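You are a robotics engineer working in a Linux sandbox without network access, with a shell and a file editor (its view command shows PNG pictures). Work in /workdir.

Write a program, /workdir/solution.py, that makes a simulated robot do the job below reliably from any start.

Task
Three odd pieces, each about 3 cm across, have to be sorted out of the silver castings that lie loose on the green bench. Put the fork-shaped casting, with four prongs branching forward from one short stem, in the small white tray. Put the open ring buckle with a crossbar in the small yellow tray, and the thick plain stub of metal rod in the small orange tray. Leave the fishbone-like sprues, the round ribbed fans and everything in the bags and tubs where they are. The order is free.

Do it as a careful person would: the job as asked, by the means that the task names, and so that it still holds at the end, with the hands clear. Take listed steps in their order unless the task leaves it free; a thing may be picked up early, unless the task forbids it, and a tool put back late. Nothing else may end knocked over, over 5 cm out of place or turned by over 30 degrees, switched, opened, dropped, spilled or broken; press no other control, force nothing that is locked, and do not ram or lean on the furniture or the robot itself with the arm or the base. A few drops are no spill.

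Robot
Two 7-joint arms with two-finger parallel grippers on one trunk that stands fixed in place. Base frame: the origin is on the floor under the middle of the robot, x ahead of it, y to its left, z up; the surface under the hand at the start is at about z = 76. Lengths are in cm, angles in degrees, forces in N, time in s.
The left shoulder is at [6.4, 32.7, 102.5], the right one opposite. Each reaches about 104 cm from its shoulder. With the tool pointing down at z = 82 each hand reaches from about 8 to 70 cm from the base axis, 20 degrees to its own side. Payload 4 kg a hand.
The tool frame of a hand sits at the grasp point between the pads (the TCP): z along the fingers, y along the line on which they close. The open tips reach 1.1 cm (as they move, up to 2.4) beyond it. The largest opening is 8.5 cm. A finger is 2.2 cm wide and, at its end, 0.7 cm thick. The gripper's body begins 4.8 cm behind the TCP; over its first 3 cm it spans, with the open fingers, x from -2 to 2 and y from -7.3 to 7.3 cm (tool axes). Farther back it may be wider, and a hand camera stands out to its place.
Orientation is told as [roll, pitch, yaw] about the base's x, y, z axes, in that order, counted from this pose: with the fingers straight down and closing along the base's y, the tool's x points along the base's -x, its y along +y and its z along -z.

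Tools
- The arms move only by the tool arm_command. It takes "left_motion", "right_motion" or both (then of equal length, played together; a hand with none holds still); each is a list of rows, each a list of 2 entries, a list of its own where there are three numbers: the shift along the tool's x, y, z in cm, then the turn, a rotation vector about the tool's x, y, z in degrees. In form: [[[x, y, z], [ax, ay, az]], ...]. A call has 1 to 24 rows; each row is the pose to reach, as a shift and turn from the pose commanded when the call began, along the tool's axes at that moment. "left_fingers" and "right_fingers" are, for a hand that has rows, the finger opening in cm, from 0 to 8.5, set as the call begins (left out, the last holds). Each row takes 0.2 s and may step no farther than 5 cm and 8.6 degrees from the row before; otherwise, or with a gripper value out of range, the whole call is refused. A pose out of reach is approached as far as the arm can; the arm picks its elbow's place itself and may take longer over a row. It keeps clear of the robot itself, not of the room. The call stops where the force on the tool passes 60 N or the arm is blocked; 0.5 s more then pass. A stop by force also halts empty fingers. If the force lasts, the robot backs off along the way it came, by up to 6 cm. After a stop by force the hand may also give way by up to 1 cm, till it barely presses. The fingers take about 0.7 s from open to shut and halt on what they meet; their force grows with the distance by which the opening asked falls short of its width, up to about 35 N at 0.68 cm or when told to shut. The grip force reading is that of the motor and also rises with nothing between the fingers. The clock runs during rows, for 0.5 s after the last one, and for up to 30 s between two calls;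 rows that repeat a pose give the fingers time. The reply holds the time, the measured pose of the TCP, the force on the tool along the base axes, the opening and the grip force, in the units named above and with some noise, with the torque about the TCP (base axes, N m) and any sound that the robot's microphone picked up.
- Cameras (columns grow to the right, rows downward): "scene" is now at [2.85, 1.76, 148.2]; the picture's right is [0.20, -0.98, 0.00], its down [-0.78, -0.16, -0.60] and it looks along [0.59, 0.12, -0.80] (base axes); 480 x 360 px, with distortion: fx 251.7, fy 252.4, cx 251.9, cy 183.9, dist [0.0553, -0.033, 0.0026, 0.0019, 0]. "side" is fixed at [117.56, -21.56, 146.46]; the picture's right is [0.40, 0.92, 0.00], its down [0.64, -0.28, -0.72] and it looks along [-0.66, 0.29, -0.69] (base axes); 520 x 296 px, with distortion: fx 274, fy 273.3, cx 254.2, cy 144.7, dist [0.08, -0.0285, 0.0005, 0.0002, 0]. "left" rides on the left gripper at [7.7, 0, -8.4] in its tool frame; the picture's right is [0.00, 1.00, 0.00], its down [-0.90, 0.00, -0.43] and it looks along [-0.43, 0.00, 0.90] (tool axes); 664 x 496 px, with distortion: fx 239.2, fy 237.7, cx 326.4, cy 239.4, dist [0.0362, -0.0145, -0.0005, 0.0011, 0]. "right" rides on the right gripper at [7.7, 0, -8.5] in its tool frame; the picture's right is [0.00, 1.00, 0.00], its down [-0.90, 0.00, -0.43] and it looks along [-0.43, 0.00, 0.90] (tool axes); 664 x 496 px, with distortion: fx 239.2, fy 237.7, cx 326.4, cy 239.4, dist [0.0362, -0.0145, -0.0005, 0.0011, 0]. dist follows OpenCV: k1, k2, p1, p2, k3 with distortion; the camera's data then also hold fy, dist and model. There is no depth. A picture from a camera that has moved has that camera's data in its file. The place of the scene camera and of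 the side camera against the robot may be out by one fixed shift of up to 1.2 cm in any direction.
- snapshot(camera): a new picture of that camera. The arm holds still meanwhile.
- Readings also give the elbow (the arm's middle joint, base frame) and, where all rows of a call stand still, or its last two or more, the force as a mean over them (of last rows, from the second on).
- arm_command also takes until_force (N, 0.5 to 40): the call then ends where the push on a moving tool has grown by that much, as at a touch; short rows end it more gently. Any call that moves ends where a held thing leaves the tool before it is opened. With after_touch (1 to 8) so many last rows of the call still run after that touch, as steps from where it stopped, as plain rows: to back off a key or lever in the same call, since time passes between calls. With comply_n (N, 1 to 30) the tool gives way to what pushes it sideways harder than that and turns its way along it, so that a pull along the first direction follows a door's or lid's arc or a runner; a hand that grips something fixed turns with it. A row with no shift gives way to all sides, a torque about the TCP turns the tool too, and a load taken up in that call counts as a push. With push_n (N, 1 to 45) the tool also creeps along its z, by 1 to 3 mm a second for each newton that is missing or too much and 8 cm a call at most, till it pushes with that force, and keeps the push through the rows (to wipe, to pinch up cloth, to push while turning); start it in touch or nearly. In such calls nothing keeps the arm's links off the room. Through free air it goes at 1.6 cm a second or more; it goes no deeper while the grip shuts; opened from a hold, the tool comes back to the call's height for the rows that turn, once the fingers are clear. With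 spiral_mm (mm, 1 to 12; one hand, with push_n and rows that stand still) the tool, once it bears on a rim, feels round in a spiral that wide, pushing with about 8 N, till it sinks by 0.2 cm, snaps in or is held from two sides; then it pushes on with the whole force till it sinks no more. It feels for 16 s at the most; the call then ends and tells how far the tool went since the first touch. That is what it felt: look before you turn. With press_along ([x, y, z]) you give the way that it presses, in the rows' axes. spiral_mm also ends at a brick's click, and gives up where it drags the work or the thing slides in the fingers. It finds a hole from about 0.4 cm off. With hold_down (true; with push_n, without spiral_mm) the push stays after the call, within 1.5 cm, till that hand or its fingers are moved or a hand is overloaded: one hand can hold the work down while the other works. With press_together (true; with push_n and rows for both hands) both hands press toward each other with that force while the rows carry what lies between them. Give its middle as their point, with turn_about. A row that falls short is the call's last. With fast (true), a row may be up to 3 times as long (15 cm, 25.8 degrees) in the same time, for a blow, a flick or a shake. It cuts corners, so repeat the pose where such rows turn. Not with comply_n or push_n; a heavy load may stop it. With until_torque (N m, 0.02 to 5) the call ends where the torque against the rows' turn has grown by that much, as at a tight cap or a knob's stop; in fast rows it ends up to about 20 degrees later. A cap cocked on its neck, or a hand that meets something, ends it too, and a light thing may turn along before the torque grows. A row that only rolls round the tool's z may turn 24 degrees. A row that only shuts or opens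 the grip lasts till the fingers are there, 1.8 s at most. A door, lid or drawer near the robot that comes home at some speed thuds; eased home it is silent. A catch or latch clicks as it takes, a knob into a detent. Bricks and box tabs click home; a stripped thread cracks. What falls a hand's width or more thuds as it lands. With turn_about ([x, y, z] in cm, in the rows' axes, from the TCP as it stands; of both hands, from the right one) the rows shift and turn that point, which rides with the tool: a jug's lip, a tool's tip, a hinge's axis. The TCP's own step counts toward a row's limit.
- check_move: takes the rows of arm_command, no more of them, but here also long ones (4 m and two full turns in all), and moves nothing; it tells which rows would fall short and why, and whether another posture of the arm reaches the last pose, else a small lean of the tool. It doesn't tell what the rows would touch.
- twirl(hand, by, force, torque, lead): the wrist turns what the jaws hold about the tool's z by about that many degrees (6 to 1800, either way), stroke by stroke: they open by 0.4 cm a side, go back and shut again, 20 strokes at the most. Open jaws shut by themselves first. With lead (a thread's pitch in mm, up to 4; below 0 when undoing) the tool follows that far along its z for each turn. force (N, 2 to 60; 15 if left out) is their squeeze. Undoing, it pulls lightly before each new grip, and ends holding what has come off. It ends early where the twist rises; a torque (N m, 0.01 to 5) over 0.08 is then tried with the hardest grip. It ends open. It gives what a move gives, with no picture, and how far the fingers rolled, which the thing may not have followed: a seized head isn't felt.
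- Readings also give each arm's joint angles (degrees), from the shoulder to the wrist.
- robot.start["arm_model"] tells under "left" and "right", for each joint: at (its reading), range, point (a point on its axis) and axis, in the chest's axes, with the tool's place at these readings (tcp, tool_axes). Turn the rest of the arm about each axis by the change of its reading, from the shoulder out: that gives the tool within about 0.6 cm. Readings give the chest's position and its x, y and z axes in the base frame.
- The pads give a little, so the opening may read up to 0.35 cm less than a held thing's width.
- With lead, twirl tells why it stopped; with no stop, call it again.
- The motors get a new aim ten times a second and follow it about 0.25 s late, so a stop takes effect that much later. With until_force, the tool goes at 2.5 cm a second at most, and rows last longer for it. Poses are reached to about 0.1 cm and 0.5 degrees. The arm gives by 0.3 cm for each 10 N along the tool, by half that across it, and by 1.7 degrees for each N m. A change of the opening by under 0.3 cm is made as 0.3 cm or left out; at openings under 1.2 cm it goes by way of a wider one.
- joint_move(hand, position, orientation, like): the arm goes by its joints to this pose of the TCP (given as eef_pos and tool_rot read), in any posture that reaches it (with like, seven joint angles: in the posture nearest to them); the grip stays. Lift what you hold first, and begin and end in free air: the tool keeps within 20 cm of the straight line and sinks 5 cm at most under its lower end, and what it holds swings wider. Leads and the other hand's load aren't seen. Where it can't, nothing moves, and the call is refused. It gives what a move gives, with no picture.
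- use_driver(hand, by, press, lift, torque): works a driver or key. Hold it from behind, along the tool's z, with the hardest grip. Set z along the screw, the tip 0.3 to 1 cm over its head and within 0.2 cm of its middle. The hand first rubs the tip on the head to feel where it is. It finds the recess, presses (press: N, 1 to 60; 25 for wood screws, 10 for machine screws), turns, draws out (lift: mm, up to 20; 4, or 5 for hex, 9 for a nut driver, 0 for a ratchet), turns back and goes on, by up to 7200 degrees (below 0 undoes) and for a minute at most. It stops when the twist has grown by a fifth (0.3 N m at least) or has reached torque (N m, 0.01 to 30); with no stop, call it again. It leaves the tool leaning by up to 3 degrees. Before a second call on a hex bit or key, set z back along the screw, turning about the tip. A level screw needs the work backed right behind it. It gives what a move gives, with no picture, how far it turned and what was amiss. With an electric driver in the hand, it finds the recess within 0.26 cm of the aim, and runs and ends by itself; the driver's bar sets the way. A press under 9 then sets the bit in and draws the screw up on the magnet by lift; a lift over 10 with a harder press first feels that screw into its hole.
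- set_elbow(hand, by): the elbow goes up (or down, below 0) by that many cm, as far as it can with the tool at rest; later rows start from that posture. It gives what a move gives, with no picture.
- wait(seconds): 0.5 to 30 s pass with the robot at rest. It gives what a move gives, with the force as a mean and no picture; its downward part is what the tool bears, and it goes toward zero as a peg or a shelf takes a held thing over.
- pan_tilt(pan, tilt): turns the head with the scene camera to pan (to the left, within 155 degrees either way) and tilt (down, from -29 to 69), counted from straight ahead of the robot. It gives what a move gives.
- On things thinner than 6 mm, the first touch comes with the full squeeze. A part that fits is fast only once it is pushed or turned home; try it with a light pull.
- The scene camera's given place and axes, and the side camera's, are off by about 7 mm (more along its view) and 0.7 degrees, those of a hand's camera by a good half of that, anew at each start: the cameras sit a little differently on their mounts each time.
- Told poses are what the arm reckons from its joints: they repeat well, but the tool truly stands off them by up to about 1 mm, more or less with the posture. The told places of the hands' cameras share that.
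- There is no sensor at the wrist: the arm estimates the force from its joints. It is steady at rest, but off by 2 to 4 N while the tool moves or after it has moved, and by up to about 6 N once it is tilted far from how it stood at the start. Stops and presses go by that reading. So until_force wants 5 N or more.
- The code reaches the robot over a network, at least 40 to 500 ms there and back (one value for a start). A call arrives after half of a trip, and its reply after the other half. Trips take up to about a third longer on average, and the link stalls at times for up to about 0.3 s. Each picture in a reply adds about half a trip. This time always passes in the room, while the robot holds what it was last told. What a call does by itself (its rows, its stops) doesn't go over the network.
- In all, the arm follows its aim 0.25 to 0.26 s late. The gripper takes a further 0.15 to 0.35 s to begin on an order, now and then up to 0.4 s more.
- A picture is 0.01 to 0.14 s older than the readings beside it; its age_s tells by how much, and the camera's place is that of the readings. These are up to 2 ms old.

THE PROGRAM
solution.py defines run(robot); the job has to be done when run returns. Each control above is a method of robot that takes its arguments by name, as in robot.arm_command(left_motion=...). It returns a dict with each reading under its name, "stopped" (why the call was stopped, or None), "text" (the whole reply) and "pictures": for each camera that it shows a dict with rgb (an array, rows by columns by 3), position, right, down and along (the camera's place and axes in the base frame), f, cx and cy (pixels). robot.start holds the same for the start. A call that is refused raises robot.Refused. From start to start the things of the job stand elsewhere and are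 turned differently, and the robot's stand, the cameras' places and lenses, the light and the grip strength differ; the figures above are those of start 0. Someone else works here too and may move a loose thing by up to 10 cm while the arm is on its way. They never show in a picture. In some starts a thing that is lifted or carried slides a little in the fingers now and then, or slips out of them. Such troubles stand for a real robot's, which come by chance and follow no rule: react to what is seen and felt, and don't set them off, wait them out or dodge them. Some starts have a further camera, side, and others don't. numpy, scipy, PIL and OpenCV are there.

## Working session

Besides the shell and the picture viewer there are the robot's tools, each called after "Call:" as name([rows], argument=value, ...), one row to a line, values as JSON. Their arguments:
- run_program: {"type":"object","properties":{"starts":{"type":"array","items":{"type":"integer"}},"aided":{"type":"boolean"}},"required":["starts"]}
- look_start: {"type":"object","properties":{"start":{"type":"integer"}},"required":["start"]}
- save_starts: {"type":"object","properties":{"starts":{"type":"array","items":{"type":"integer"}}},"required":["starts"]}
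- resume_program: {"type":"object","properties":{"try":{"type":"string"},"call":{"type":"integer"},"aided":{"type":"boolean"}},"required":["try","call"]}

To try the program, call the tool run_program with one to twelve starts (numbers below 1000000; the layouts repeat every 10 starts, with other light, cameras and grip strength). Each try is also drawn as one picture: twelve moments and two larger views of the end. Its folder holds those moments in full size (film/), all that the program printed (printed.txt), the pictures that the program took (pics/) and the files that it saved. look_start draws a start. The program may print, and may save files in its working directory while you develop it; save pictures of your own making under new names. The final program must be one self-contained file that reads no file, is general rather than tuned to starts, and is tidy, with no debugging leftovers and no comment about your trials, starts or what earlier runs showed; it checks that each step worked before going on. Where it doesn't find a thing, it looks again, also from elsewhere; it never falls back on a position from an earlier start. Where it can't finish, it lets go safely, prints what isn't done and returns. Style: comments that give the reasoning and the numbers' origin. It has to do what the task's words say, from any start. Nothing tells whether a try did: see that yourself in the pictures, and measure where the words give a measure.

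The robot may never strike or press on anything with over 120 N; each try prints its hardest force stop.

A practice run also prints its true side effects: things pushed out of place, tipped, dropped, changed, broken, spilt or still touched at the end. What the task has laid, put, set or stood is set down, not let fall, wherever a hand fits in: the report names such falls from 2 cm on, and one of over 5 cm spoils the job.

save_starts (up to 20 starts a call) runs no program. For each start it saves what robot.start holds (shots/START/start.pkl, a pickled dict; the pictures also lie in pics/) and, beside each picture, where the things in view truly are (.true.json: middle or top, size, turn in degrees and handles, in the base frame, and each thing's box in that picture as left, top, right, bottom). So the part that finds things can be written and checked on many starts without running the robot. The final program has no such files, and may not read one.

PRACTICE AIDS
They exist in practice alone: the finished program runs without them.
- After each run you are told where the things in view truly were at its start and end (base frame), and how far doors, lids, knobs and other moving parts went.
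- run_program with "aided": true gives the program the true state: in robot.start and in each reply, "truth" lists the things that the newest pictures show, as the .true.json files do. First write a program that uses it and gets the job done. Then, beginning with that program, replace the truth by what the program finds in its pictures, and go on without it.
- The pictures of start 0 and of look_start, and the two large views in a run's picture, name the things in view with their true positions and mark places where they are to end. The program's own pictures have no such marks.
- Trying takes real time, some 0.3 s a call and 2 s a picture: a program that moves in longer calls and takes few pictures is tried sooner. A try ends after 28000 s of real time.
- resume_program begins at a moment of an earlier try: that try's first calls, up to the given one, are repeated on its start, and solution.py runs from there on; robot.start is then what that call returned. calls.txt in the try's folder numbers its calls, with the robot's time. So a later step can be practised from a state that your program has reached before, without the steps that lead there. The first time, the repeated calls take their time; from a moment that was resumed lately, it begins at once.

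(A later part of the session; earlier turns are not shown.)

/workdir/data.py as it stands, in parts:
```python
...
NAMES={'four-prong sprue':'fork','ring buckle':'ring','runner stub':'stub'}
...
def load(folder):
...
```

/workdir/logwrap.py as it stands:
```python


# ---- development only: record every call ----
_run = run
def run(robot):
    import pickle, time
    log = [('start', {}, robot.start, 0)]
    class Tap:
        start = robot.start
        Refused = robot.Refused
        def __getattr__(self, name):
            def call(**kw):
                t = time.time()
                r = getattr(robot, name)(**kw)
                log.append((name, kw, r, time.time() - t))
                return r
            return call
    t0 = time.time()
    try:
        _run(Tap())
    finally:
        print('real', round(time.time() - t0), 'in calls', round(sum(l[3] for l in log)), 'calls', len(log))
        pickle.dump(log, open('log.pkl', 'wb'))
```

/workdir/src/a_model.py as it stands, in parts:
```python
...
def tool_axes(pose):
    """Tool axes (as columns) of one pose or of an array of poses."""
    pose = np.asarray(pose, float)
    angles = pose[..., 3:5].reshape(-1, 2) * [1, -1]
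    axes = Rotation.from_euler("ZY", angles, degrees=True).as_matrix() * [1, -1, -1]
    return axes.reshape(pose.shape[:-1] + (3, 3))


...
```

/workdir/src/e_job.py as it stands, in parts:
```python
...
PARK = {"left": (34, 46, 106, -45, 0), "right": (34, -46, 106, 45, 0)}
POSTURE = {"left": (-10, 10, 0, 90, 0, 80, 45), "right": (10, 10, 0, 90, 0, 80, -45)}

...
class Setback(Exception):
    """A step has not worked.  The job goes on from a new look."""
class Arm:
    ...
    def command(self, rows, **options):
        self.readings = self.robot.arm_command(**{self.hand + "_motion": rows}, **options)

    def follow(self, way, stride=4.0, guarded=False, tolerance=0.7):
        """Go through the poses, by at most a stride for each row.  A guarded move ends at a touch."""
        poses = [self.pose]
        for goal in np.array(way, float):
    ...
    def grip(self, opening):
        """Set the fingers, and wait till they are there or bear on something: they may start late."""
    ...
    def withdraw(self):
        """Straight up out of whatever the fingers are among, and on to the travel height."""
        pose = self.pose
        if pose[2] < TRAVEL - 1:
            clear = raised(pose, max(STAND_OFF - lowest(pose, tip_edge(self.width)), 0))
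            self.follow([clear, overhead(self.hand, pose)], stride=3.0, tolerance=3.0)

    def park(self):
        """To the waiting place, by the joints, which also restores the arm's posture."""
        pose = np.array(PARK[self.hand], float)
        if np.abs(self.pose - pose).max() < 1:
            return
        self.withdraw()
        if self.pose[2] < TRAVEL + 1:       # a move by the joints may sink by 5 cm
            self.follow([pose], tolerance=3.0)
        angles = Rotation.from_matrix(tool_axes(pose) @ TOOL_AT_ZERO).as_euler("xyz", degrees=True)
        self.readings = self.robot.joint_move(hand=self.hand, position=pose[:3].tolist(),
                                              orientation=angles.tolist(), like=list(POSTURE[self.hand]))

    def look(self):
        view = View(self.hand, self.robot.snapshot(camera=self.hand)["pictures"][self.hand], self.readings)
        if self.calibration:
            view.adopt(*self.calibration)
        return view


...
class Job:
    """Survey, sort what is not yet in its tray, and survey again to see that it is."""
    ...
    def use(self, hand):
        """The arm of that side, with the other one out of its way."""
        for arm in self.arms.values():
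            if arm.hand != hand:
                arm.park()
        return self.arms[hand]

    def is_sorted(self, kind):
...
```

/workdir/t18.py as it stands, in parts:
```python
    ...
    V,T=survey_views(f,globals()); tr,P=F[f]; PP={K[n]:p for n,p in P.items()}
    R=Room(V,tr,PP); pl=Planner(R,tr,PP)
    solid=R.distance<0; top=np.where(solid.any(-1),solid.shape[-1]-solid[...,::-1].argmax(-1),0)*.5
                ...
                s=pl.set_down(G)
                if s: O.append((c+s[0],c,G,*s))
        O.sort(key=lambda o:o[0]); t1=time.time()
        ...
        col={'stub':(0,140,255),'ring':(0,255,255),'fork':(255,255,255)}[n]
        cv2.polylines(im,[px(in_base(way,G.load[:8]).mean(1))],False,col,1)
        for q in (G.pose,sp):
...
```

```bash
cd /workdir && python - <<'E'
s=open('src/e_job.py').read()
s=s.replace('''POSTURE = {"left": (-10, 10, 0, 90, 0, 80, 45), "right": (10, 10, 0, 90, 0, 80, -45)}''','''POSTURE = (-25, 1, 0, 103, 0, 76, 70)''')
old=s[s.index('    def park(self):'):s.index('    def look(self):')]
new='''    def park(self):
        if np.abs(self.pose - PARK[self.hand]).max() > 1:
            self.withdraw()
            self.follow([PARK[self.hand]], tolerance=3.0)

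    def unwind(self):
        """To the waiting place by the joints, for a posture that leaves the wrist its whole swing."""
        pose = np.array(PARK[self.hand], float)
        angles = Rotation.from_matrix(tool_axes(pose) @ TOOL_AT_ZERO).as_euler("xyz", degrees=True)
        try:
            self.readings = self.robot.joint_move(hand=self.hand, position=pose[:3].tolist(),
                                                  orientation=angles.tolist(), like=list(POSTURE))
        except self.robot.Refused:
            self.park()

'''
s=s.replace(old,new)
s=s.replace('''        self.readings = self.robot.arm_command(**{self.hand + "_motion": rows}, **options)
''','''        try:
            self.readings = self.robot.arm_command(**{self.hand + "_motion": rows}, **options)
        except self.robot.Refused as refusal:
            raise Setback(str(refusal)) from None
''')
s=s.replace('''        for arm in self.arms.values():
            arm.park()
        for hand, poses''','''        for arm in self.arms.values():
            if not first:
                arm.park()
            arm.unwind()
        for hand, poses''')
open('src/e_job.py','w').write(s)
E
cat > dev.py <<'E'


# ---- development only ----
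np.set_printoptions(suppress=True, precision=1, linewidth=200)
_attempt, _survey = Job.attempt, Job.survey
def _a(self, g):
    print(f"  t{max(a.readings['time_s'] for a in self.arms.values()):.0f}", g.kind.name, g.hand, 'turn', g.grip.turn, g.place, g.pose[3:])
    _attempt(self, g)
def _s(self):
    _survey(self)
    print('  survey', *[f'{k[0]}{v}' for k, v in self.planner.trays.items()], *[f'{k.name[:4]}{v}' for k, v in self.planner.pieces.items()])
Job.attempt, Job.survey = _a, _s
E
cat > build.sh <<'E'
#!/bin/sh
cd /workdir
python - "$1" <<'P'
import sys
parts=[open(f'src/{f}.py').read().strip('\n') for f in ('a_model','b_view','c_find','d_plan','e_job')]
s='\n\n\n'.join(parts)+'\n'
if sys.argv[1]=='dev': s+=open('dev.py').read()+open('logwrap.py').read()
open('solution.py','w').write(s)
P
python -c "import solution" && wc -l solution.py
E
chmod +x build.sh; ./build.sh dev
sed -i 's/R=Room(V,tr,PP); pl=Planner(R,tr,PP)/pl=Planner(V,tr,PP); R=pl.room/; s/if s: O.append/if np.isfinite(s[0]): O.append/; s/in_base(way,G.load\[:8\]).mean(1)/G.piece_at(way)/' t18.py; time python t18.py
python - <<'E'
import pickle,glob
Z=[(s['left_eef_pos'],s['right_eef_pos']) for f in glob.glob('/workdir/shots/*/start.pkl') for s in [pickle.load(open(f,'rb'))]]
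import numpy as np
print(np.min(Z,0),np.max(Z,0))
E
```

```text
1026 solution.py
runs/006_start20
  stub 0.5s 0.5s left turn 115 [ 75.3  13.6  78.2 -63.    4. ] cost 3.7 crowd 2.5 | set [ 81.6  -8.3  79.1 -39.   30. ] 3.5 crowd 1.9 | carry 0.8 crowd 0.0 next [('l', 90, 6, 8.2), ('l', 115, -4, 9.5)]
  ring 0.3s 0.2s left turn 0 [74.6  3.2 78.2 -4.   8. ] cost 0.8 crowd 0.0 | set [81.3  6.7 79.   8.  20. ] 2.7 crowd 1.4 | carry 0.2 crowd 0.0 next [('r', 0, 14, 4.3), ('r', 90, 32, 9.0)]
  fork 0.7s 0.5s left turn 0 [ 72.4  15.4  78.2 -98.   -4. ] cost 5.2 crowd 4.8 | set [  47.    22.8   78.7 -122.    -4. ] 0.1 crowd 0.0 | carry 3.5 crowd 0.8 next [('l', 0, 0, 8.0), ('r', 0, 34, 8.2)]
runs/006_start21
  stub 0.4s 0.3s left turn 90 [ 73.6  13.2  78.3 -84.    4. ] cost 1.1 crowd 1.0 | set [ 76.8  -7.7  79.  -24.   20. ] 1.5 crowd 0.1 | carry 0.7 crowd 0.0 next [('l', 115, 2, 3.0), ('l', 90, 2, 5.2)]
  ring 0.3s 0.4s left turn 0 [ 69.7   5.   78.1 -96.    0. ] cost 0.0 crowd 0.0 | set [ 80.4   6.1  78.8 -12.   16. ] 3.0 crowd 1.8 | carry 3.5 crowd 1.4 next [('l', 0, 0, 3.0), ('r', 0, 10, 3.5)]
  fork 0.5s 0.7s right turn 90 [70.3 -8.2 78.2 11.   2. ] cost 1.8 crowd 1.0 | set [40.8 20.7 78.7 -1.   2. ] 0.2 crowd 0.1 | carry 3.9 crowd 0.1 next [('r', 0, 0, 6.3), ('r', 0, 0, 6.3)]
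runs/006_start22
  stub 1.3s 0.3s right turn 90 [ 63.9 -13.3  78.3 109.   -6. ] cost 0.7 crowd 0.5 | set [ 73.9 -17.8  78.8 109.   -6. ] 0.0 crowd 0.0 | carry 0.3 crowd 0.0 next [('r', 90, 6, 1.0), ('r', 115, 0, 1.4)]
  ring 0.6s 0.2s right turn 0 [68.6 -1.5 78.1 24.   2. ] cost 1.2 crowd 1.0 | set [75.7 -4.1 78.7 24.   8. ] 0.3 crowd 0.0 | carry 0.2 crowd 0.0 next [('l', 0, 2, 2.0), ('l', 0, -2, 2.5)]
  fork 0.9s 0.8s left turn 0 [64.4  0.3 78.1 -2.   0. ] cost 0.1 crowd 0.1 | set [ 36.8  12.3  78.6 -26.    0. ] 0.1 crowd 0.0 | carry 4.4 crowd 0.5 next [('r', 0, 0, 0.2), ('l', 90, 0, 0.9)]
runs/006_start23
  stub 0.7s 0.4s right turn 90 [ 70.3   0.4  78.3 -19.    4. ] cost 0.1 crowd 0.0 | set [ 78.4 -13.   78.8  -7.   10. ] 0.3 crowd 0.0 | carry 0.5 crowd 0.0 next [('r', 90, -4, 0.6), ('r', 115, 4, 1.4)]
  ring 0.4s 0.5s right turn 0 [ 69.5  -4.1  78.1 -81.    0. ] cost 0.0 crowd 0.0 | set [80.1  1.  78.9  3.  22. ] 3.1 crowd 1.6 | carry 1.2 crowd 0.4 next [('r', 0, 0, 3.1), ('l', 0, 8, 3.6)]
  fork 0.5s 0.6s left turn 90 [ 72.5   9.9  78.1 -79.    0. ] cost 1.0 crowd 0.5 | set [ 42.5  18.6  78.6 -91.    0. ] 0.0 crowd 0.0 | carry 3.0 crowd 0.0 next [('l', 90, 0, 4.0), ('l', 0, 2, 7.1)]
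runs/006_start24
  stub 0.5s 0.3s right turn 90 [ 73.5 -10.8  78.2 -64.    0. ] cost 0.1 crowd 0.1 | set [ 82.1 -18.3  78.9   8.   12. ] 1.3 crowd 0.0 | carry 0.4 crowd 0.0 next [('r', 90, 0, 1.5), ('r', 115, 0, 2.7)]
  ring 0.2s 0.3s right turn 90 [ 74.4 -18.2  78.2 -28.    4. ] cost 2.5 crowd 0.6 | set [ 84.2  -2.8  79.  -16.   32. ] 3.3 crowd 1.6 | carry 0.8 crowd 0.0 next [('l', 90, 28, 6.5), ('r', 0, 0, 8.1)]
  fork 0.4s 0.5s left turn 90 [74.9  3.5 78.3 -4.   8. ] cost 3.2 crowd 1.5 | set [46.7  8.3 78.8 -4.   8. ] 0.0 crowd 0.0 | carry 5.3 crowd 1.1 next [('r', 0, 30, 3.9), ('r', 90, 16, 4.5)]
runs/006_start25
  stub 0.6s 0.5s right turn 90 [ 67.3  -3.5  78.3 -92.   10. ] cost 0.5 crowd 0.2 | set [ 78.6 -18.   78.8   4.   10. ] 0.4 crowd 0.0 | carry 0.6 crowd 0.0 next [('r', 90, -6, 1.5), ('r', 115, 6, 1.6)]
  ring 0.3s 0.2s right turn 0 [ 70.3 -12.   78.2  -0.    6. ] cost 0.7 crowd 0.1 | set [77.6 -2.5 78.9 -0.  14. ] 0.4 crowd 0.0 | carry 0.4 crowd 0.0 next [('l', 0, 18, 2.3), ('r', 90, 0, 4.1)]
  fork 0.5s 0.4s left turn 0 [ 67.7   5.   78.1 -97.    0. ] cost 1.5 crowd 1.5 | set [ 42.   13.3  78.6 -49.    0. ] 0.2 crowd 0.0 | carry 5.4 crowd 1.3 next [('r', 0, -10, 1.9), ('l', 0, 0, 3.2)]
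runs/006_start26
  stub 0.9s 0.2s right turn 90 [63.1 -1.2 78.2 90.   0. ] cost 0.0 crowd 0.0 | set [ 74.  -13.2  78.6 102.    0. ] 0.0 crowd 0.0 | carry 0.5 crowd 0.0 next [('r', 90, 0, 0.4), ('l', 90, 0, 1.3)]
  ring 0.3s 0.3s right turn 0 [ 68.7  -5.8  78.1 -54.    2. ] cost 1.5 crowd 1.3 | set [73.8  3.4 78.8  6.  12. ] 0.7 crowd 0.0 | carry 0.3 crowd 0.0 next [('r', 0, -2, 2.6), ('l', 0, 6, 3.4)]
  fork 0.6s 0.3s left turn 90 [63.1  5.  78.1 19.   0. ] cost 0.5 crowd 0.0 | set [ 43.6  15.   78.6 -53.    0. ] 0.8 crowd 0.1 | carry 4.9 crowd 1.0 next [('r', 90, 0, 1.3), ('l', 90, 0, 1.5)]
runs/006_start27
  stub 0.9s 0.5s right turn 0 [62.7  0.  78.  -6.   0. ] cost 1.0 crowd 0.0 | set [ 73.8 -13.   78.6 102.    0. ] 0.4 crowd 0.0 | carry 0.6 crowd 0.0 next [('r', 90, -6, 1.5), ('r', 115, -10, 1.7)]
  ring 0.4s 0.2s left turn 0 [ 67.2   8.6  78.1 -21.    0. ] cost 2.5 crowd 2.5 | set [73.4  0.1 78.7 -9.   8. ] 0.9 crowd 0.5 | carry 0.5 crowd 0.1 next [('l', 90, 0, 4.1), ('r', 90, 10, 4.5)]
  fork 0.5s 0.3s left turn 0 [ 63.4  10.1  78.2 -71.    6. ] cost 5.0 crowd 4.4 | set [ 42.8  15.6  78.7 -71.    6. ] 0.4 crowd 0.0 | carry 4.5 crowd 0.7 next [('l', 0, -8, 7.7), ('r', 0, -6, 7.9)]
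runs/006_start28
  stub 0.2s 0.3s right turn 65 [79.1  8.6 78.4 63.  32. ] cost 4.8 crowd 2.2 | set [ 83.7 -12.6  78.9  63.   32. ] 2.6 crowd 4.0 | carry 2.9 crowd 0.9 next [('l', 115, 18, 9.5), ('l', 0, 12, 16.7)]
  ring 0.1s 0.2s right turn 90 [84.4  8.7 78.3 52.  40. ] cost 8.5 crowd 3.0 | set [85.3 -1.9 78.8 64.  42. ] 5.8 crowd 5.9 | carry 4.0 crowd 1.5 next [('l', 0, 24, 17.2)]
  fork 0.3s 0.4s right turn 0 [ 73.4  -2.2  78.2 -19.    8. ] cost 0.8 crowd 0.0 | set [ 47.9  15.1  78.7 -31.    8. ] 0.0 crowd 0.0 | carry 3.6 crowd 0.2 next [('l', 0, 10, 1.0), ('r', 90, -10, 2.1)]
runs/006_start29
  stub 0.3s 0.3s right turn 90 [77.9  6.8 78.4  4.  24. ] cost 2.5 crowd 1.8 | set [ 83.6 -12.8  78.9 -20.   24. ] 1.6 crowd 1.5 | carry 1.0 crowd 0.2 next [('l', 90, 18, 5.8), ('l', 65, 16, 6.1)]
  ring 0.2s 0.2s right turn 0 [ 73.2   0.3  78.3 -13.   10. ] cost 1.0 crowd 0.0 | set [85.2  1.  79.1 -1.  34. ] 3.0 crowd 1.7 | carry 0.4 crowd 0.0 next [('l', 0, 8, 4.0), ('r', 90, 12, 6.2)]
  fork 0.3s 0.5s left turn 0 [ 76.4   9.3  78.2 -43.    8. ] cost 6.6 crowd 5.8 | set [ 47.   14.2  78.7 -31.    8. ] 0.0 crowd 0.0 | carry 3.6 crowd 0.2 next [('l', 90, 14, 8.3), ('r', 90, 20, 9.2)]
[[ 40.51  10.72 100.35]
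 [ 41.31 -27.78 101.  ]] [[ 51.97  31.13 110.12]
 [ 51.76 -10.88 110.77]]
real	0m51.861s
user	0m50.751s
sys	0m1.615s
```

Call:
run_program(starts=[3,28], aided=true)

```text
start 3: the program ran to its end; ended at 673 s after 276 calls; force stops 0; side effects: none; picture: runs/007_start3/film.png
truly, at the start (base frame, cm): four-prong sprue middle [72.5, 9.2, 76.2], turned -79.0 degrees; sorting tray middle [42.3, 17.8, 77.6], turned 11.0 degrees; runner stub middle [70.6, 0.2, 76.3], turned -18.0 degrees; sorting tray middle [79.0, -13.0, 77.6], turned 0.0 degrees; ring buckle middle [69.6, -4.3, 76.2], turned -170.0 degrees; sorting tray middle [81.0, 1.0, 77.6], turned -90.0 degrees; long stud sprue middle [46.7, -16.2, 77.7], turned -162.0 degrees; short hoop sprue middle [45.8, -21.5, 77.4], turned -51.0 degrees; hoop sprue middle [48.3, -17.6, 77.7], turned -30.0 degrees; hoop sprue middle [45.7, -19.1, 77.1], turned -97.0 degrees; short hoop sprue middle [43.7, -18.1, 76.6], turned 12.0 degrees; hoop sprue middle [47.6, -21.3, 76.7], turned -39.0 degrees; long stud sprue middle [45.7, -19.2, 76.5], turned 111.0 degrees; short hoop sprue middle [43.1, -12.4, 76.8], turned -175.0 degrees; hoop sprue middle [44.5, -23.4, 76.5], turned -126.0 degrees; short hoop sprue middle [43.8, -15.5, 76.2], turned -13.0 degrees
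truly, at the end (base frame, cm): four-prong sprue middle [47.0, 12.2, 76.2], turned 88.0 degrees; sorting tray middle [42.3, 17.8, 77.6], turned 11.0 degrees; runner stub middle [79.0, -13.0, 76.6], turned 5.0 degrees; sorting tray middle [79.0, -13.0, 77.6], turned 0.0 degrees; ring buckle middle [80.9, 1.0, 76.4], turned -123.0 degrees; sorting tray middle [81.0, 1.0, 77.6], turned -90.0 degrees; stud sprue middle [41.4, -41.5, 76.9], turned 62.0 degrees; stud sprue middle [41.4, -42.5, 76.6], turned -78.0 degrees; stud sprue middle [40.1, -38.7, 76.9], turned -114.0 degrees; stud sprue middle [40.1, -39.4, 76.6], turned -78.0 degrees; stud sprue middle [41.2, -42.3, 76.2], turned 123.0 degrees; flat plastic pouch middle [44.1, -40.3, 76.9]; stud sprue middle [40.7, -39.2, 76.2], turned -64.0 degrees; stud sprue middle [46.7, -40.8, 77.2], turned 160.0 degrees; stud sprue middle [45.9, -38.2, 77.2], turned 25.0 degrees; large fan pendant middle [50.8, 41.9, 78.8], turned -92.0 degrees
  survey w[42.5 17.8 12. ] y[81.  1. 90.] o[ 79. -13.   0.] rod [ 70.6   0.2 163. ] ring[ 69.7  -4.4 191. ] fork[ 72.5   9.3 281. ]
  t50 rod stub right turn 90 [ 70.6   0.2 163. ] [-17.   4.]
rod stub: set down in the orange tray
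  t115 ring buckle left turn 0 [ 69.7  -4.4 191. ] [-79.  10.]
ring buckle: set down in the yellow tray
  t152 fork left turn 90 [ 72.5   9.3 281. ] [-79.   8.]
fork: the white tray is not where it was
  t193 fork left turn 90 [ 61.2  10.3 289. ] [-71.   0.]
fork: the white tray is not where it was
  t238 fork right turn 90 [ 61.3  10.4 289. ] [-71.   0.]
fork: the white tray is not where it was
  t292 fork left turn 90 [46.9 12.1 92. ] [-88.  -2.]
fork: the white tray is not where it was
  survey w[42.5 17.8 12. ] y[81.  1. 90.] o[ 79. -13.   0.] rod [ 79.1 -13.    4. ] ring[ 81.2   0.9 238. ] fork[47. 12. 92.]
  t388 fork right turn 90 [47. 12. 92.] [92.  2.]
fork: it does not lie as it did
  t432 fork left turn 90 [46.9 12.1 90. ] [90.  2.]
fork: it does not lie as it did
  t462 fork left turn 90 [47.1 11.8 90. ] [-90.  -2.]
fork: the white tray is not where it was
  survey w[42.5 17.8 12. ] y[81.  1. 90.] o[ 79. -13.   0.] rod [ 79.1 -13.    4. ] ring[ 81.2   0.9 234. ] fork[47.1 12.1 90. ]
  t559 fork left turn 90 [47.1 12.1 90. ] [90.  4.]
fork: it does not lie as it did
  survey w[42.5 17.8 12. ] y[81.  1. 90.] o[ 79. -13.   0.] rod [ 79.1 -13.    4. ] ring[ 81.2   0.9 238. ] fork[47.1 12.1 88. ]
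rod stub: is in the orange tray
ring buckle: is in the yellow tray
fork: NOT DONE, is not in the white tray
real 2780 in calls 2656 calls 277

start 28: the program ran to its end; ended at 812 s after 377 calls; force stops 0; side effects: none; picture: runs/007_start28/film.png
truly, at the start (base frame, cm): sorting tray middle [47.7, 15.3, 77.6], turned -84.0 degrees; runner stub middle [79.5, 9.3, 76.3], turned -92.0 degrees; sorting tray middle [84.0, -13.0, 77.6], turned 0.0 degrees; ring buckle middle [84.9, 9.5, 76.2], turned 55.0 degrees; sorting tray middle [85.9, -1.9, 77.6], turned -176.0 degrees; short hoop sprue middle [50.8, -21.5, 77.4], turned -51.0 degrees; hoop sprue middle [53.3, -17.6, 77.7], turned -30.0 degrees; hoop sprue middle [50.7, -19.1, 77.1], turned -97.0 degrees; long stud sprue middle [51.7, -16.2, 77.7], turned -162.0 degrees; hoop sprue middle [52.6, -21.3, 76.7], turned -39.0 degrees; hoop sprue middle [49.5, -23.4, 76.5], turned -126.0 degrees; hoop sprue middle [53.5, -23.7, 76.5], turned -14.0 degrees; short hoop sprue middle [48.7, -18.1, 76.6], turned 12.0 degrees; long stud sprue middle [50.7, -19.2, 76.5], turned 111.0 degrees; short hoop sprue middle [48.3, -22.7, 76.2], turned -120.0 degrees; bud sprue middle [55.4, -17.5, 76.9], turned 92.0 degrees
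truly, at the end (base frame, cm): four-prong sprue middle [47.9, 14.0, 76.4], turned 159.0 degrees; sorting tray middle [47.8, 15.6, 77.6], turned -85.0 degrees; runner stub middle [84.0, -12.0, 76.6], turned -117.0 degrees; sorting tray middle [84.0, -13.0, 77.6], turned 0.0 degrees; ring buckle middle [85.9, -1.8, 76.4], turned 55.0 degrees; sorting tray middle [85.9, -1.9, 77.6], turned -176.0 degrees; stud sprue middle [46.4, -41.5, 76.9], turned 62.0 degrees; stud sprue middle [45.1, -38.7, 76.9], turned -114.0 degrees; stud sprue middle [46.4, -42.5, 76.6], turned -78.0 degrees; stud sprue middle [45.1, -39.4, 76.6], turned -78.0 degrees; stud sprue middle [46.2, -42.3, 76.2], turned 123.0 degrees; stud sprue middle [45.7, -39.2, 76.2], turned -64.0 degrees; flat plastic pouch middle [49.1, -40.3, 76.9]; stud sprue middle [50.9, -38.2, 77.2], turned 25.0 degrees; stud sprue middle [51.7, -40.8, 77.2], turned 160.0 degrees; stud sprue middle [51.2, -39.4, 76.8], turned -136.0 degrees
ol changed by as much as was asked; the commanded pose now lies on the row's line, as far along as the tool got
  t201 fork right turn 0 [ 52.6   6.9 126. ] [36.  0.]
fork: stopped in row 4 (right hand): the force on the tool changed by as much as was asked; the commanded pose now lies on the row's line, as far along as the tool got
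  t226 fork left turn 90 [ 52.6   7.1 124. ] [-56.   2.]
fork: the fingers closed on nothing
  t257 fork right turn 90 [ 52.3   6.8 122. ] [-58.  -8.]
fork: the white tray is not where it was
  t298 fork right turn 90 [ 52.5   7.  122. ] [122.   8.]
fork: it slipped out of the fingers
  t326 fork left turn 0 [ 52.6   6.8 120. ] [-150.    0.]
fork: stopped in row 3 (left hand): the force on the tool changed by as much as was asked; the commanded pose now lies on the row's line, as far along as the tool got
  t353 ring buckle right turn 90 [84.9  9.5 54. ] [54. 40.]
ring buckle: set down in the yellow tray
  t392 fork left turn 90 [ 52.5   6.6 120. ] [-60.  -8.]
fork: the fingers closed on nothing
  t421 fork right turn 90 [ 52.3   6.5 116. ] [116.   6.]
fork: stopped in row 3 (right hand): the held thing left the tool; the commanded pose is now the measured one
  survey w[47.8 15.2 96. ] y[85.8 -2.   0. ] o[ 84. -13.   0.] rod [ 84.1 -11.9  62. ] ring[86.1 -1.7 52. ] fork[ 52.4   6.6 118. ]
  t502 fork left turn 0 [ 52.4   6.6 118. ] [28.  0.]
fork: stopped in row 4 (left hand): the force on the tool changed by as much as was asked; the commanded pose now lies on the row's line, as far along as the tool got
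  t537 fork right turn 0 [ 52.3   6.5 116. ] [26.  0.]
fork: stopped in row 4 (right hand): the force on the tool changed by as much as was asked; the commanded pose now lies on the row's line, as far along as the tool got
  t561 fork right turn 90 [ 52.4   6.7 118. ] [-62.  -6.]
fork: stopped in row 3 (right hand): the held thing left the tool; the commanded pose is now the measured one
  t595 fork left turn 90 [ 52.6   6.9 116. ] [-64.  -6.]
fork: the fingers closed on nothing
  t627 fork right turn 90 [ 52.4   6.5 111. ] [-69.  -6.]
fork: it is not to be seen in its tray
  survey w[47.8 15.5 96. ] y[85.8 -2.   0. ] o[ 84. -13.   0.] rod [ 84.1 -11.9  64. ] ring[86.1 -1.7 52. ]
  survey w[47.8 15.5 96. ] y[85.8 -2.   0. ] o[ 84. -13.   0.] rod [ 84.1 -11.9  64. ] ring[86.1 -1.8 52. ]
rod stub: is in the orange tray
ring buckle: is in the yellow tray
fork: NOT DONE, is not in the white tray
real 2143 in calls 1994 calls 378
```

```bash
cd /workdir && cat > show.py <<'E'
import sys,pickle,numpy as np
from scipy.spatial.transform import Rotation as Rot
from data import NAMES
np.set_printoptions(suppress=True,precision=2,linewidth=200)
f=sys.argv[1]; t0=float(sys.argv[2]); t1=float(sys.argv[3]); L=pickle.load(open(f+'/log.pkl','rb')); T=0
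for i,(n,kw,r,t) in enumerate(L):
    T=r.get('time_s',T)
    if not t0<=T<=t1 or i==0: continue
    if n=='snapshot':
        print(i,'  snap',kw['camera'],[(NAMES[x['name']],x['centre'],x['yaw'],x.get('tilt')) for x in r.get('truth',[]) if x['name'] in NAMES and (len(sys.argv)<5 or NAMES[x['name']]==sys.argv[4])]); continue
    h=kw.get('hand') or ('left' if 'left_motion' in kw else 'right')
    R=Rot.from_euler('xyz',r[h+'_tool_rot'],degrees=True).as_matrix()@np.diag([-1,1,-1.])
    print(i,f't{T:.1f} ({t:.0f}s)',h[0],len(kw.get(h+'_motion',[])),'G' if 'until_force' in kw else '',kw.get(h+'_fingers',''),r[h+'_eef_pos'],f'h{np.degrees(np.arctan2(R[1,0],R[0,0])):.0f} p{np.degrees(np.arcsin(R[2,0])):.0f}','F',r[h+'_force'],'w',r[h+'_grip_width'],r[h+'_grasp_force'],(r['stopped'] or '')[11:60])
E
head -c 1500 runs/007_start28/printed.txt; python show.py runs/007_start28 50 232
```

```text
  survey w[47.8 15.2 96. ] y[85.8 -2.   0. ] o[ 84. -13.   0.] rod [79.4  9.2 88. ] ring[84.9  9.5 54. ] fork[ 73.1  -2.1 251. ]
  t47 fork right turn 0 [ 73.1  -2.1 251. ] [-19.   8.]
fork: stopped in row 15 (right hand): the held thing left the tool; the commanded pose is now the measured one
  t110 fork left turn 0 [ 52.6   7.1 124. ] [-146.    0.]
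fork: stopped in row 4 (left hand): the force on the tool changed by as much as was asked; the commanded pose now lies on the row's line, as far along as the tool got
  t137 rod stub right turn 65 [79.4  9.2 88. ] [63. 32.]
rod stub: set down in the orange tray
  t176 fork left turn 0 [ 52.6   6.8 124. ] [34.  0.]
fork: stopped in row 4 (left hand): the force on the tool changed by as much as was asked; the commanded pose now lies on the row's line, as far along as the tool got
  t201 fork right turn 0 [ 52.6   6.9 126. ] [36.  0.]
fork: stopped in row 4 (right hand): the force on the tool changed by as much as was asked; the commanded pose now lies on the row's line, as far along as the tool got
  t226 fork left turn 90 [ 52.6   7.1 124. ] [-56.   2.]
fork: the fingers closed on nothing
  t257 fork right turn 90 [ 52.3   6.8 122. ] [-58.  -8.]
fork: the white tray is not where it was
  t298 fork right turn 90 [ 52.5   7.  122. ] [122.   8.]
fork: it slipped out of the fingers
  t326 fork left turn 0 [ 52.6   6.8 120. ] [-150.    0.]
fork: stopped in row 3 (left hand): the force on the tool changed by as much as was asked; the c24 t81.7 (32s) l 13   [34.17, 45.93, 106.11] h-45 p-0 F [1.3, -0.5, 1.2] w 8.52 0.1 
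25 t85.3 (6s) r 14   [69.32, -4.26, 96.77] h-19 p8 F [0.9, -1.5, -1.1] w 8.52 0.0 
26 t86.8 (2s) r 1  4.5 [69.31, -4.24, 96.82] h-19 p8 F [0.7, -0.7, -0.3] w 4.52 0.0 
27 t88.6 (3s) r 5   [73.35, -2.32, 82.9] h-19 p8 F [-0.3, -0.6, -0.8] w 4.52 0.0 
28   snap right [('fork', [73.1, -2.2, 76.2], -108.0, 0), ('stub', [79.5, 9.3, 76.3], -92.0, 0), ('ring', [84.9, 9.5, 76.2], 55.0, 0)]
29 t90.2 (2s) r 1  3.4000000000000004 [73.37, -2.34, 82.93] h-19 p8 F [-0.3, -0.6, -0.4] w 3.4 0.2 
30 t92.6 (4s) r 5 G  [73.43, -2.27, 78.95] h-19 p8 F [0.7, -1.1, -0.4] w 3.4 0.0 
31 t93.8 (3s) r 3 G  [73.47, -2.18, 78.44] h-19 p8 F [0.0, -1.0, 2.8] w 3.4 0.0 
32 t95.1 (5s) r 1  2.35 [73.51, -2.15, 78.54] h-19 p8 F [1.4, 0.4, 3.1] w 2.48 34.5 
33 t96.2 (4s) r 2   [73.51, -2.16, 78.54] h-19 p8 F [1.5, 0.6, 2.6] w 2.48 40.9 
34 t97.8 (8s) r 5   [73.44, -2.23, 82.41] h-19 p8 F [1.2, 0.3, -1.9] w 2.48 41.1 
35 t102.1 (30s) r 17   [50.64, 10.09, 82.46] h-19 p8 F [1.8, -1.1, -0.1] w 2.32 0.0 row 15 (right hand): the held thing left the tool
36 t103.4 (3s) r 1  3.4000000000000004 [50.62, 10.12, 82.46] h-19 p8 F [1.7, -1.3, 0.5] w 3.4 0.1 
37 t105.2 (5s) r 6   [50.61, 10.07, 97.02] h-19 p8 F [0.4, -1.2, -1.2] w 3.4 0.0 
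38 t107.8 (6s) r 9   [49.8, 0.96, 97.02] h44 p25 F [1.3, -0.3, -1.1] w 3.4 0.0 
39   snap right [('fork', [52.6, 7.1, 76.2], 126.0, 0), ('stub', [79.5, 9.3, 76.3], -92.0, 0), ('ring', [84.9, 9.5, 76.2], 55.0, 0)]
40 t109.8 (3s) r 4   [41.41, 9.56, 97.09] h44 p25 F [1.1, -0.8, -0.4] w 3.4 0.1 
41   snap right [('fork', [52.6, 7.1, 76.2], 126.0, 0), ('stub', [79.5, 9.3, 76.3], -92.0, 0), ('ring', [84.9, 9.5, 76.2], 55.0, 0)]
42 t117.6 (14s) r 15   [33.99, -46.0, 105.93] h45 p0 F [1.5, 2.5, -2.7] w 3.4 0.0 
43 t122.0 (11s) l 14   [52.59, 7.23, 97.02] h-146 p0 F [0.0, -0.8, 0.5] w 8.52 0.1 
44 t123.5 (6s) l 1  4.5 [52.48, 7.21, 97.06] h-146 p0 F [0.4, -0.4, 0.6] w 4.52 0.1 
45 t125.2 (5s) l 5   [52.73, 7.13, 82.68] h-146 p-0 F [1.4, -1.3, 2.0] w 4.52 0.0 
46   snap left [('fork', [52.6, 7.1, 76.2], 126.0, 0), ('stub', [79.5, 9.3, 76.3], -92.0, 0), ('ring', [84.9, 9.5, 76.2], 55.0, 0)]
47 t126.5 (2s) l 1  3.4000000000000004 [52.69, 7.16, 82.76] h-146 p-0 F [1.2, -0.8, 1.6] w 3.44 0.1 
48 t128.3 (5s) l 5 G  [52.76, 7.12, 81.52] h-146 p-0 F [1.3, -0.4, 2.2] w 3.44 0.0 row 4 (left hand): the force on the tool changed 
49 t129.1 (2s) l 1  3.44 [52.65, 7.09, 81.54] h-146 p-0 F [1.0, -0.6, 1.5] w 3.44 0.8 
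50 t131.1 (5s) l 6   [52.69, 7.16, 96.97] h-146 p0 F [0.3, -1.1, -0.8] w 3.44 0.1 
51 t135.0 (9s) l 16   [43.65, 5.22, 96.93] h-29 p25 F [2.3, -0.7, 0.3] w 3.44 0.0 
52   snap left [('fork', [52.6, 7.1, 76.2], 126.0, 0), ('stub', [79.5, 9.3, 76.3], -92.0, 0), ('ring', [84.9, 9.5, 76.2], 55.0, 0)]
53 t136.8 (3s) l 4   [49.51, 15.74, 97.15] h-29 p25 F [1.6, -1.3, 0.6] w 3.44 0.0 
54   snap left [('fork', [52.6, 7.1, 76.2], 126.0, 0), ('stub', [79.5, 9.3, 76.3], -92.0, 0), ('ring', [84.9, 9.5, 76.2], 55.0, 0)]
55 t143.9 (13s) l 9   [33.81, 46.0, 105.99] h-45 p0 F [1.6, -0.6, 0.9] w 3.44 0.0 
56 t149.0 (13s) r 18   [76.53, 6.88, 96.99] h63 p32 F [1.0, 0.1, -2.5] w 3.4 0.1 
57 t151.0 (4s) r 1  4.5 [76.52, 7.04, 96.86] h63 p32 F [0.2, 0.0, -1.1] w 4.52 0.0 
58 t152.8 (4s) r 5   [79.09, 8.66, 83.08] h63 p32 F [-0.6, -0.4, -0.6] w 4.52 0.1 
59   snap right [('fork', [52.6, 7.1, 76.2], 126.0, 0), ('stub', [79.5, 9.3, 76.3], -92.0, 0), ('ring', [84.9, 9.5, 76.2], 55.0, 0)]
60 t154.4 (2s) r 1  2.8 [79.06, 8.64, 83.01] h63 p32 F [-0.2, -1.1, -0.5] w 2.8 0.0 
61 t156.6 (15s) r 5 G  [79.22, 8.7, 79.16] h63 p32 F [0.2, 0.1, 1.5] w 2.8 0.1 
62 t157.9 (10s) r 3 G  [79.23, 8.66, 78.59] h63 p32 F [-0.9, 0.1, 1.6] w 2.8 0.1 
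63 t159.8 (17s) r 1  0.20000000000000007 [79.29, 8.63, 78.62] h64 p32 F [0.4, -1.6, 3.9] w 0.92 33.1 
64 t160.8 (3s) r 2   [79.29, 8.63, 78.62] h64 p32 F [0.3, -1.7, 3.9] w 0.92 32.6 
65 t162.5 (19s) r 5   [79.2, 8.66, 82.63] h63 p32 F [1.4, -0.4, -3.2] w 0.92 33.0 
66 t166.0 (13s) r 12   [82.22, -12.59, 82.56] h75 p38 F [-0.4, 0.7, -1.6] w 0.88 32.7 
67   snap right [('fork', [52.6, 7.1, 76.2], 126.0, 0), ('stub', [82.5, -11.6, 80.2], -105.0, 6), ('ring', [84.9, 9.5, 76.2], 55.0, 0)]
68 t167.9 (6s) r 3   [83.68, -12.68, 82.57] h63 p32 F [-0.8, 0.3, -1.5] w 0.88 33.1 
69   snap right [('fork', [52.6, 7.1, 76.2], 126.0, 0), ('stub', [84.0, -12.0, 80.3], -117.0, 0), ('ring', [84.9, 9.5, 76.2], 55.0, 0)]
70 t170.7 (8s) r 8 G  [83.69, -12.62, 78.93] h63 p32 F [-0.4, -0.2, 2.5] w 0.88 32.9 
71 t171.9 (3s) r 1  1.7000000000000002 [83.69, -12.62, 78.88] h63 p32 F [0.0, -0.1, 1.9] w 1.68 0.1 
72 t173.4 (6s) r 4   [83.72, -12.66, 83.57] h63 p32 F [0.4, -1.2, -1.9] w 1.68 0.1 
73   snap right [('fork', [52.6, 7.1, 76.2], 126.0, 0), ('stub', [84.0, -12.0, 76.6], -117.0, 0), ('ring', [84.9, 9.5, 76.2], 55.0, 0)]
74 t175.7 (6s) r 6   [81.25, -13.31, 96.83] h63 p32 F [0.6, -0.7, -1.9] w 1.68 0.2 
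75 t182.4 (15s) r 15   [34.06, -45.93, 105.98] h45 p0 F [1.0, -1.3, -1.0] w 1.68 0.1 
76 t186.3 (9s) l 12   [52.54, 6.83, 96.76] h34 p0 F [0.5, -0.7, 0.1] w 3.44 0.1 
77 t188.3 (4s) l 1  4.5 [52.53, 6.83, 96.75] h34 p0 F [0.5, -0.6, 0.2] w 4.52 0.1 
78 t190.0 (4s) l 5   [52.54, 6.84, 82.83] h34 p-0 F [0.2, -1.0, 0.5] w 4.52 0.1 
79   snap left [('fork', [52.6, 7.1, 76.2], 126.0, 0), ('stub', [84.0, -12.0, 76.6], -117.0, 0), ('ring', [84.9, 9.5, 76.2], 55.0, 0)]
80 t192.0 (3s) l 1  3.4000000000000004 [52.5, 6.83, 82.84] h34 p-0 F [0.2, -0.9, 0.4] w 3.44 0.1 
81 t193.7 (6s) l 5 G  [52.6, 6.89, 81.51] h36 p0 F [1.2, -2.2, 1.0] w 3.44 0.1 row 4 (left hand): the force on the tool changed 
82 t194.6 (4s) l 1  3.44 [52.58, 6.9, 81.51] h36 p0 F [1.2, -2.3, 1.1] w 3.44 0.0 
83 t196.6 (6s) l 6   [52.56, 6.85, 96.96] h36 p0 F [1.4, -1.5, 0.0] w 3.44 0.1 
84 t199.3 (6s) l 10   [43.56, 5.08, 96.99] h-29 p25 F [1.0, -1.3, 1.4] w 3.44 0.1 
85   snap left [('fork', [52.6, 7.1, 76.2], 126.0, 0), ('stub', [84.0, -12.0, 76.6], -117.0, 0), ('ring', [84.9, 9.5, 76.2], 55.0, 0)]
86 t201.0 (4s) l 3   [49.41, 15.62, 97.02] h-29 p25 F [-0.5, -1.0, 0.0] w 3.44 0.0 
87   snap left [('fork', [52.6, 7.1, 76.2], 126.0, 0), ('stub', [84.0, -12.0, 76.6], -117.0, 0), ('ring', [84.9, 9.5, 76.2], 55.0, 0)]
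88 t208.2 (16s) l 9   [34.02, 45.96, 106.08] h-45 p0 F [1.5, -2.6, 0.5] w 3.44 0.1 
89 t212.6 (12s) r 15   [52.52, 6.77, 97.06] h36 p0 F [0.2, 0.2, -1.2] w 1.68 0.1 
90 t214.8 (5s) r 1  4.5 [52.51, 6.89, 96.99] h36 p0 F [1.6, -1.1, -2.3] w 4.48 0.1 
91 t216.4 (4s) r 5   [52.48, 6.96, 82.77] h36 p0 F [1.1, -0.9, -1.1] w 4.48 0.1 
92   snap right [('fork', [52.6, 7.1, 76.2], 126.0, 0), ('stub', [84.0, -12.0, 76.6], -117.0, 0), ('ring', [84.9, 9.5, 76.2], 55.0, 0)]
93 t218.1 (4s) r 1  3.4000000000000004 [52.5, 6.92, 82.76] h36 p0 F [1.0, -0.9, -1.3] w 3.4 0.1 
94 t219.8 (6s) r 5 G  [52.66, 7.12, 81.51] h36 p0 F [0.1, -1.5, 0.2] w 3.4 0.1 row 4 (right hand): the force on the tool changed
95 t220.8 (4s) r 1  3.4000000000000004 [52.63, 7.04, 81.53] h36 p-0 F [0.5, -2.0, 1.4] w 3.4 0.1 
96 t222.6 (4s) r 6   [52.53, 6.97, 96.94] h36 p-0 F [1.5, -1.2, -2.1] w 3.4 0.2 
97 t224.4 (4s) r 4   [51.29, -2.06, 96.99] h41 p25 F [0.1, -0.9, -0.2] w 3.4 0.1 
98   snap right [('fork', [52.6, 7.1, 76.2], 126.0, 0), ('stub', [84.0, -12.0, 76.6], -117.0, 0), ('ring', [84.9, 9.5, 76.2], 55.0, 0)]
99 t226.2 (4s) r 4   [43.47, 7.06, 96.9] h41 p25 F [0.5, -1.2, -1.5] w 3.4 0.1 
100   snap right [('fork', [52.6, 7.1, 76.2], 126.0, 0), ('stub', [84.0, -12.0, 76.6], -117.0, 0), ('ring', [84.9, 9.5, 76.2], 55.0, 0)]
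```

```bash
cd /workdir && python show.py runs/007_start28 232 345 fork | grep -v -E ' (9[67]|10[56])\.[0-9]+\] ' | cut -c1-170; cat > pic.py <<'E'
import sys,pickle,numpy as np,cv2
f=sys.argv[1]; L=pickle.load(open(f+'/log.pkl','rb')); ims=[]
for i in map(int,sys.argv[2:]):
    n,kw,r,t=L[i]; im=r['pictures'][kw['camera']]['rgb'].astype(np.uint8)[:400,66:598].copy(); cv2.putText(im,str(i),(5,20),0,.7,(255,0,0),2); ims.append(im)
while len(ims)%3: ims.append(ims[0]*0)
cv2.imwrite('view/m.png',np.vstack([np.hstack(ims[i:i+3]) for i in range(0,len(ims),3)])[...,::-1])
E
python show.py runs/007_start28 627 670 fork | grep snap | head -5
```

```text
104 t241.2 (3s) l 5   [52.97, 6.74, 82.82] h-56 p2 F [0.7, -1.4, 1.5] w 4.52 0.0 
105   snap left [('fork', [52.6, 7.1, 76.2], 126.0, 0)]
106 t242.9 (2s) l 1  2.7 [52.92, 6.72, 82.84] h-56 p2 F [0.8, -1.0, 1.3] w 2.72 0.1 
107 t245.1 (12s) l 5 G  [52.83, 6.59, 78.96] h-54 p2 F [0.4, -1.0, 1.5] w 2.72 0.0 
108 t246.3 (18s) l 3 G  [52.85, 6.5, 78.44] h-54 p2 F [0.9, 0.9, 7.4] w 2.72 0.0 
109 t248.0 (22s) l 1  1.65 [52.84, 6.41, 78.47] h-54 p2 F [0.2, -1.2, 8.8] w 1.8 41.2 
110 t250.2 (24s) l 2   [52.75, 6.32, 78.47] h-54 p2 F [0.7, -0.4, 2.6] w 1.8 2.6 row 2 (left hand): the held thing left the tool; 
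111 t251.3 (11s) l 1  2.7 [52.75, 6.32, 78.47] h-54 p2 F [0.7, -0.5, 1.9] w 2.72 0.1 
114   snap left [('fork', [52.4, 6.9, 76.2], 122.0, 0)]
116   snap left [('fork', [52.4, 6.9, 76.2], 122.0, 0)]
120 t272.0 (3s) r 5   [52.52, 6.46, 83.07] h-58 p-8 F [0.1, 0.2, -0.5] w 4.48 0.2 
121   snap right [('fork', [52.4, 6.9, 76.2], 122.0, 0)]
122 t273.6 (2s) r 1  2.7 [52.51, 6.44, 83.08] h-58 p-8 F [0.3, 0.6, -1.2] w 2.68 0.0 
123 t275.9 (5s) r 5 G  [52.65, 6.63, 79.0] h-58 p-8 F [0.5, 0.7, -0.8] w 2.68 0.0 
124 t277.2 (10s) r 3 G  [52.7, 6.68, 78.52] h-58 p-8 F [0.4, -0.8, 3.2] w 2.68 0.4 
125 t278.4 (3s) r 1  1.65 [52.72, 6.7, 78.56] h-58 p-8 F [0.1, -2.3, 2.5] w 1.76 5.8 
126 t279.5 (4s) r 2   [52.72, 6.7, 78.56] h-58 p-8 F [0.1, -2.3, 2.6] w 1.76 5.5 
127 t281.2 (4s) r 5   [52.68, 6.63, 82.53] h-58 p-8 F [0.0, -0.5, -2.9] w 1.76 6.1 
128 t283.3 (5s) r 6   [47.88, 14.91, 82.38] h-82 p-8 F [0.2, -0.1, -0.6] w 1.76 5.2 
129   snap right [('fork', [47.7, 15.3, 80.0], 98.0, 0)]
130 t284.7 (2s) r 1   [47.83, 14.97, 82.55] h-82 p-8 F [1.4, -0.7, -1.8] w 1.76 5.9 
131 t286.8 (5s) r 6   [52.59, 6.61, 82.45] h-58 p-8 F [0.6, -0.5, -1.2] w 1.76 5.7 
132 t289.0 (6s) r 8 G  [52.68, 6.6, 78.53] h-58 p-8 F [1.2, 0.0, 1.1] w 1.76 5.8 
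133 t290.3 (7s) r 1  2.7 [52.68, 6.59, 78.53] h-58 p-8 F [1.5, 0.0, 0.2] w 2.72 0.0 
136   snap right [('fork', [52.5, 6.9, 76.2], 122.0, 0)]
138   snap right [('fork', [52.5, 6.9, 76.2], 122.0, 0)]
141 t307.5 (3s) r 5   [52.76, 6.67, 82.98] h122 p8 F [1.3, -0.2, -0.9] w 4.52 0.0 
142   snap right [('fork', [52.5, 6.9, 76.2], 122.0, 0)]
143 t309.3 (3s) r 1  2.7 [52.73, 6.67, 82.99] h122 p8 F [1.9, 0.0, -1.1] w 2.72 0.1 
144 t311.7 (4s) r 5 G  [52.65, 6.47, 79.07] h122 p8 F [0.1, -0.4, 0.1] w 2.72 0.1 
145 t313.0 (11s) r 3 G  [52.68, 6.49, 78.5] h122 p8 F [-1.1, -1.8, 4.5] w 2.72 0.1 
146 t314.2 (13s) r 1  1.65 [52.72, 6.53, 78.55] h122 p8 F [-0.1, 0.1, 4.7] w 1.76 18.3 
147 t316.2 (11s) r 2   [52.76, 6.56, 78.57] h122 p8 F [0.1, -0.9, -0.9] w 1.76 4.4 row 2 (right hand): the held thing left the tool;
148 t317.9 (5s) r 5   [52.72, 6.57, 82.69] h122 p8 F [0.7, -0.3, -3.2] w 1.76 4.0 
149 t319.0 (2s) r 1  2.7 [52.73, 6.56, 82.7] h122 p8 F [0.8, -1.0, -2.5] w 2.72 0.1 
152   snap right [('fork', [52.6, 6.8, 76.2], 121.0, 0)]
154   snap right [('fork', [52.6, 6.8, 76.2], 121.0, 0)]
158 t340.0 (4s) l 5   [52.56, 6.86, 82.89] h-150 p0 F [1.0, -0.6, 0.7] w 4.52 0.0 
159   snap left [('fork', [52.6, 6.8, 76.2], 121.0, 0)]
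160 t342.3 (4s) l 1  3.4000000000000004 [52.55, 6.86, 82.78] h-150 p0 F [1.3, -0.8, 1.0] w 3.4 0.0 
161 t344.0 (3s) l 5 G  [52.69, 6.86, 81.46] h-150 p-0 F [-0.2, -0.9, 3.3] w 3.44 1.0 row 3 (left hand): the force on the tool changed 
162 t344.9 (2s) l 1  3.44 [52.68, 6.86, 81.47] h-150 p-0 F [-0.2, -0.9, 3.0] w 3.44 0.4 
303   snap left [('fork', [52.4, 6.7, 76.2], 111.0, 0)]
308   snap right [('fork', [52.4, 6.7, 76.2], 111.0, 0)]
316   snap right [('fork', [48.0, 14.0, 80.2], 159.0, 2)]
320   snap right [('fork', [47.9, 14.0, 76.4], 159.0, 0)]
324   snap right [('fork', [47.9, 14.0, 76.4], 159.0, 0)]
```

```bash
cd /workdir && python pic.py runs/007_start28 46 105 129 316 320 324; python show.py runs/007_start28 627 670 fork | cut -c1-150 | sed -n 5,22p
```

```text
306 t639.4 (2s) r 1  4.5 [52.48, 6.27, 96.86] h-69 p-6 F [0.9, -2.4, -1.1] w 4.48 0.0 
307 t645.6 (8s) r 5 G  [52.49, 6.07, 82.95] h-69 p-6 F [1.5, -0.7, -0.4] w 4.48 0.0 
308   snap right [('fork', [52.4, 6.7, 76.2], 111.0, 0)]
309 t647.3 (2s) r 1  2.7 [52.5, 6.09, 83.0] h-69 p-6 F [1.5, -0.7, -0.5] w 2.68 0.1 
310 t649.5 (3s) r 5 G  [52.65, 6.38, 78.97] h-69 p-6 F [1.2, -0.4, 0.3] w 2.68 0.1 
311 t650.8 (2s) r 3 G  [52.71, 6.46, 78.5] h-69 p-6 F [2.1, 0.7, 2.5] w 2.64 0.0 
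312 t652.1 (2s) r 1  1.65 [52.7, 6.43, 78.54] h-69 p-6 F [0.9, -0.4, 1.9] w 1.8 20.6 
313 t653.1 (3s) r 2   [52.72, 6.44, 78.54] h-69 p-6 F [1.0, -0.3, 1.8] w 1.8 42.6 
314 t655.3 (6s) r 5   [52.64, 6.36, 82.41] h-69 p-6 F [0.6, 0.1, -1.9] w 1.8 43.1 
315 t658.2 (8s) r 9   [48.25, 13.84, 82.46] h-21 p-6 F [1.5, -1.7, -1.8] w 1.8 43.1 
316   snap right [('fork', [48.0, 14.0, 80.2], 159.0, 2)]
317 t660.9 (25s) r 8 G  [48.25, 13.88, 78.79] h-21 p-6 F [1.9, 0.0, -0.3] w 1.8 42.6 
318 t662.1 (5s) r 1  2.7 [48.24, 13.88, 78.78] h-21 p-6 F [2.0, 0.1, -1.2] w 2.64 0.1 
319 t663.8 (15s) r 4   [48.3, 13.93, 83.43] h-21 p-6 F [1.2, -0.3, -2.8] w 2.64 0.0 
320   snap right [('fork', [47.9, 14.0, 76.4], 159.0, 0)]
321 t664.9 (4s) r 1  2.7 [48.29, 13.91, 83.39] h-21 p-6 F [1.2, -0.3, -2.7] w 2.64 0.1 
322 t666.8 (3s) r 6   [48.27, 13.84, 97.06] h-21 p-6 F [1.2, -0.6, -2.3] w 2.64 0.0 
323 t669.7 (4s) r 11   [48.09, 4.79, 97.06] h48 p25 F [1.2, -0.3, -1.4] w 2.64 0.0 
```

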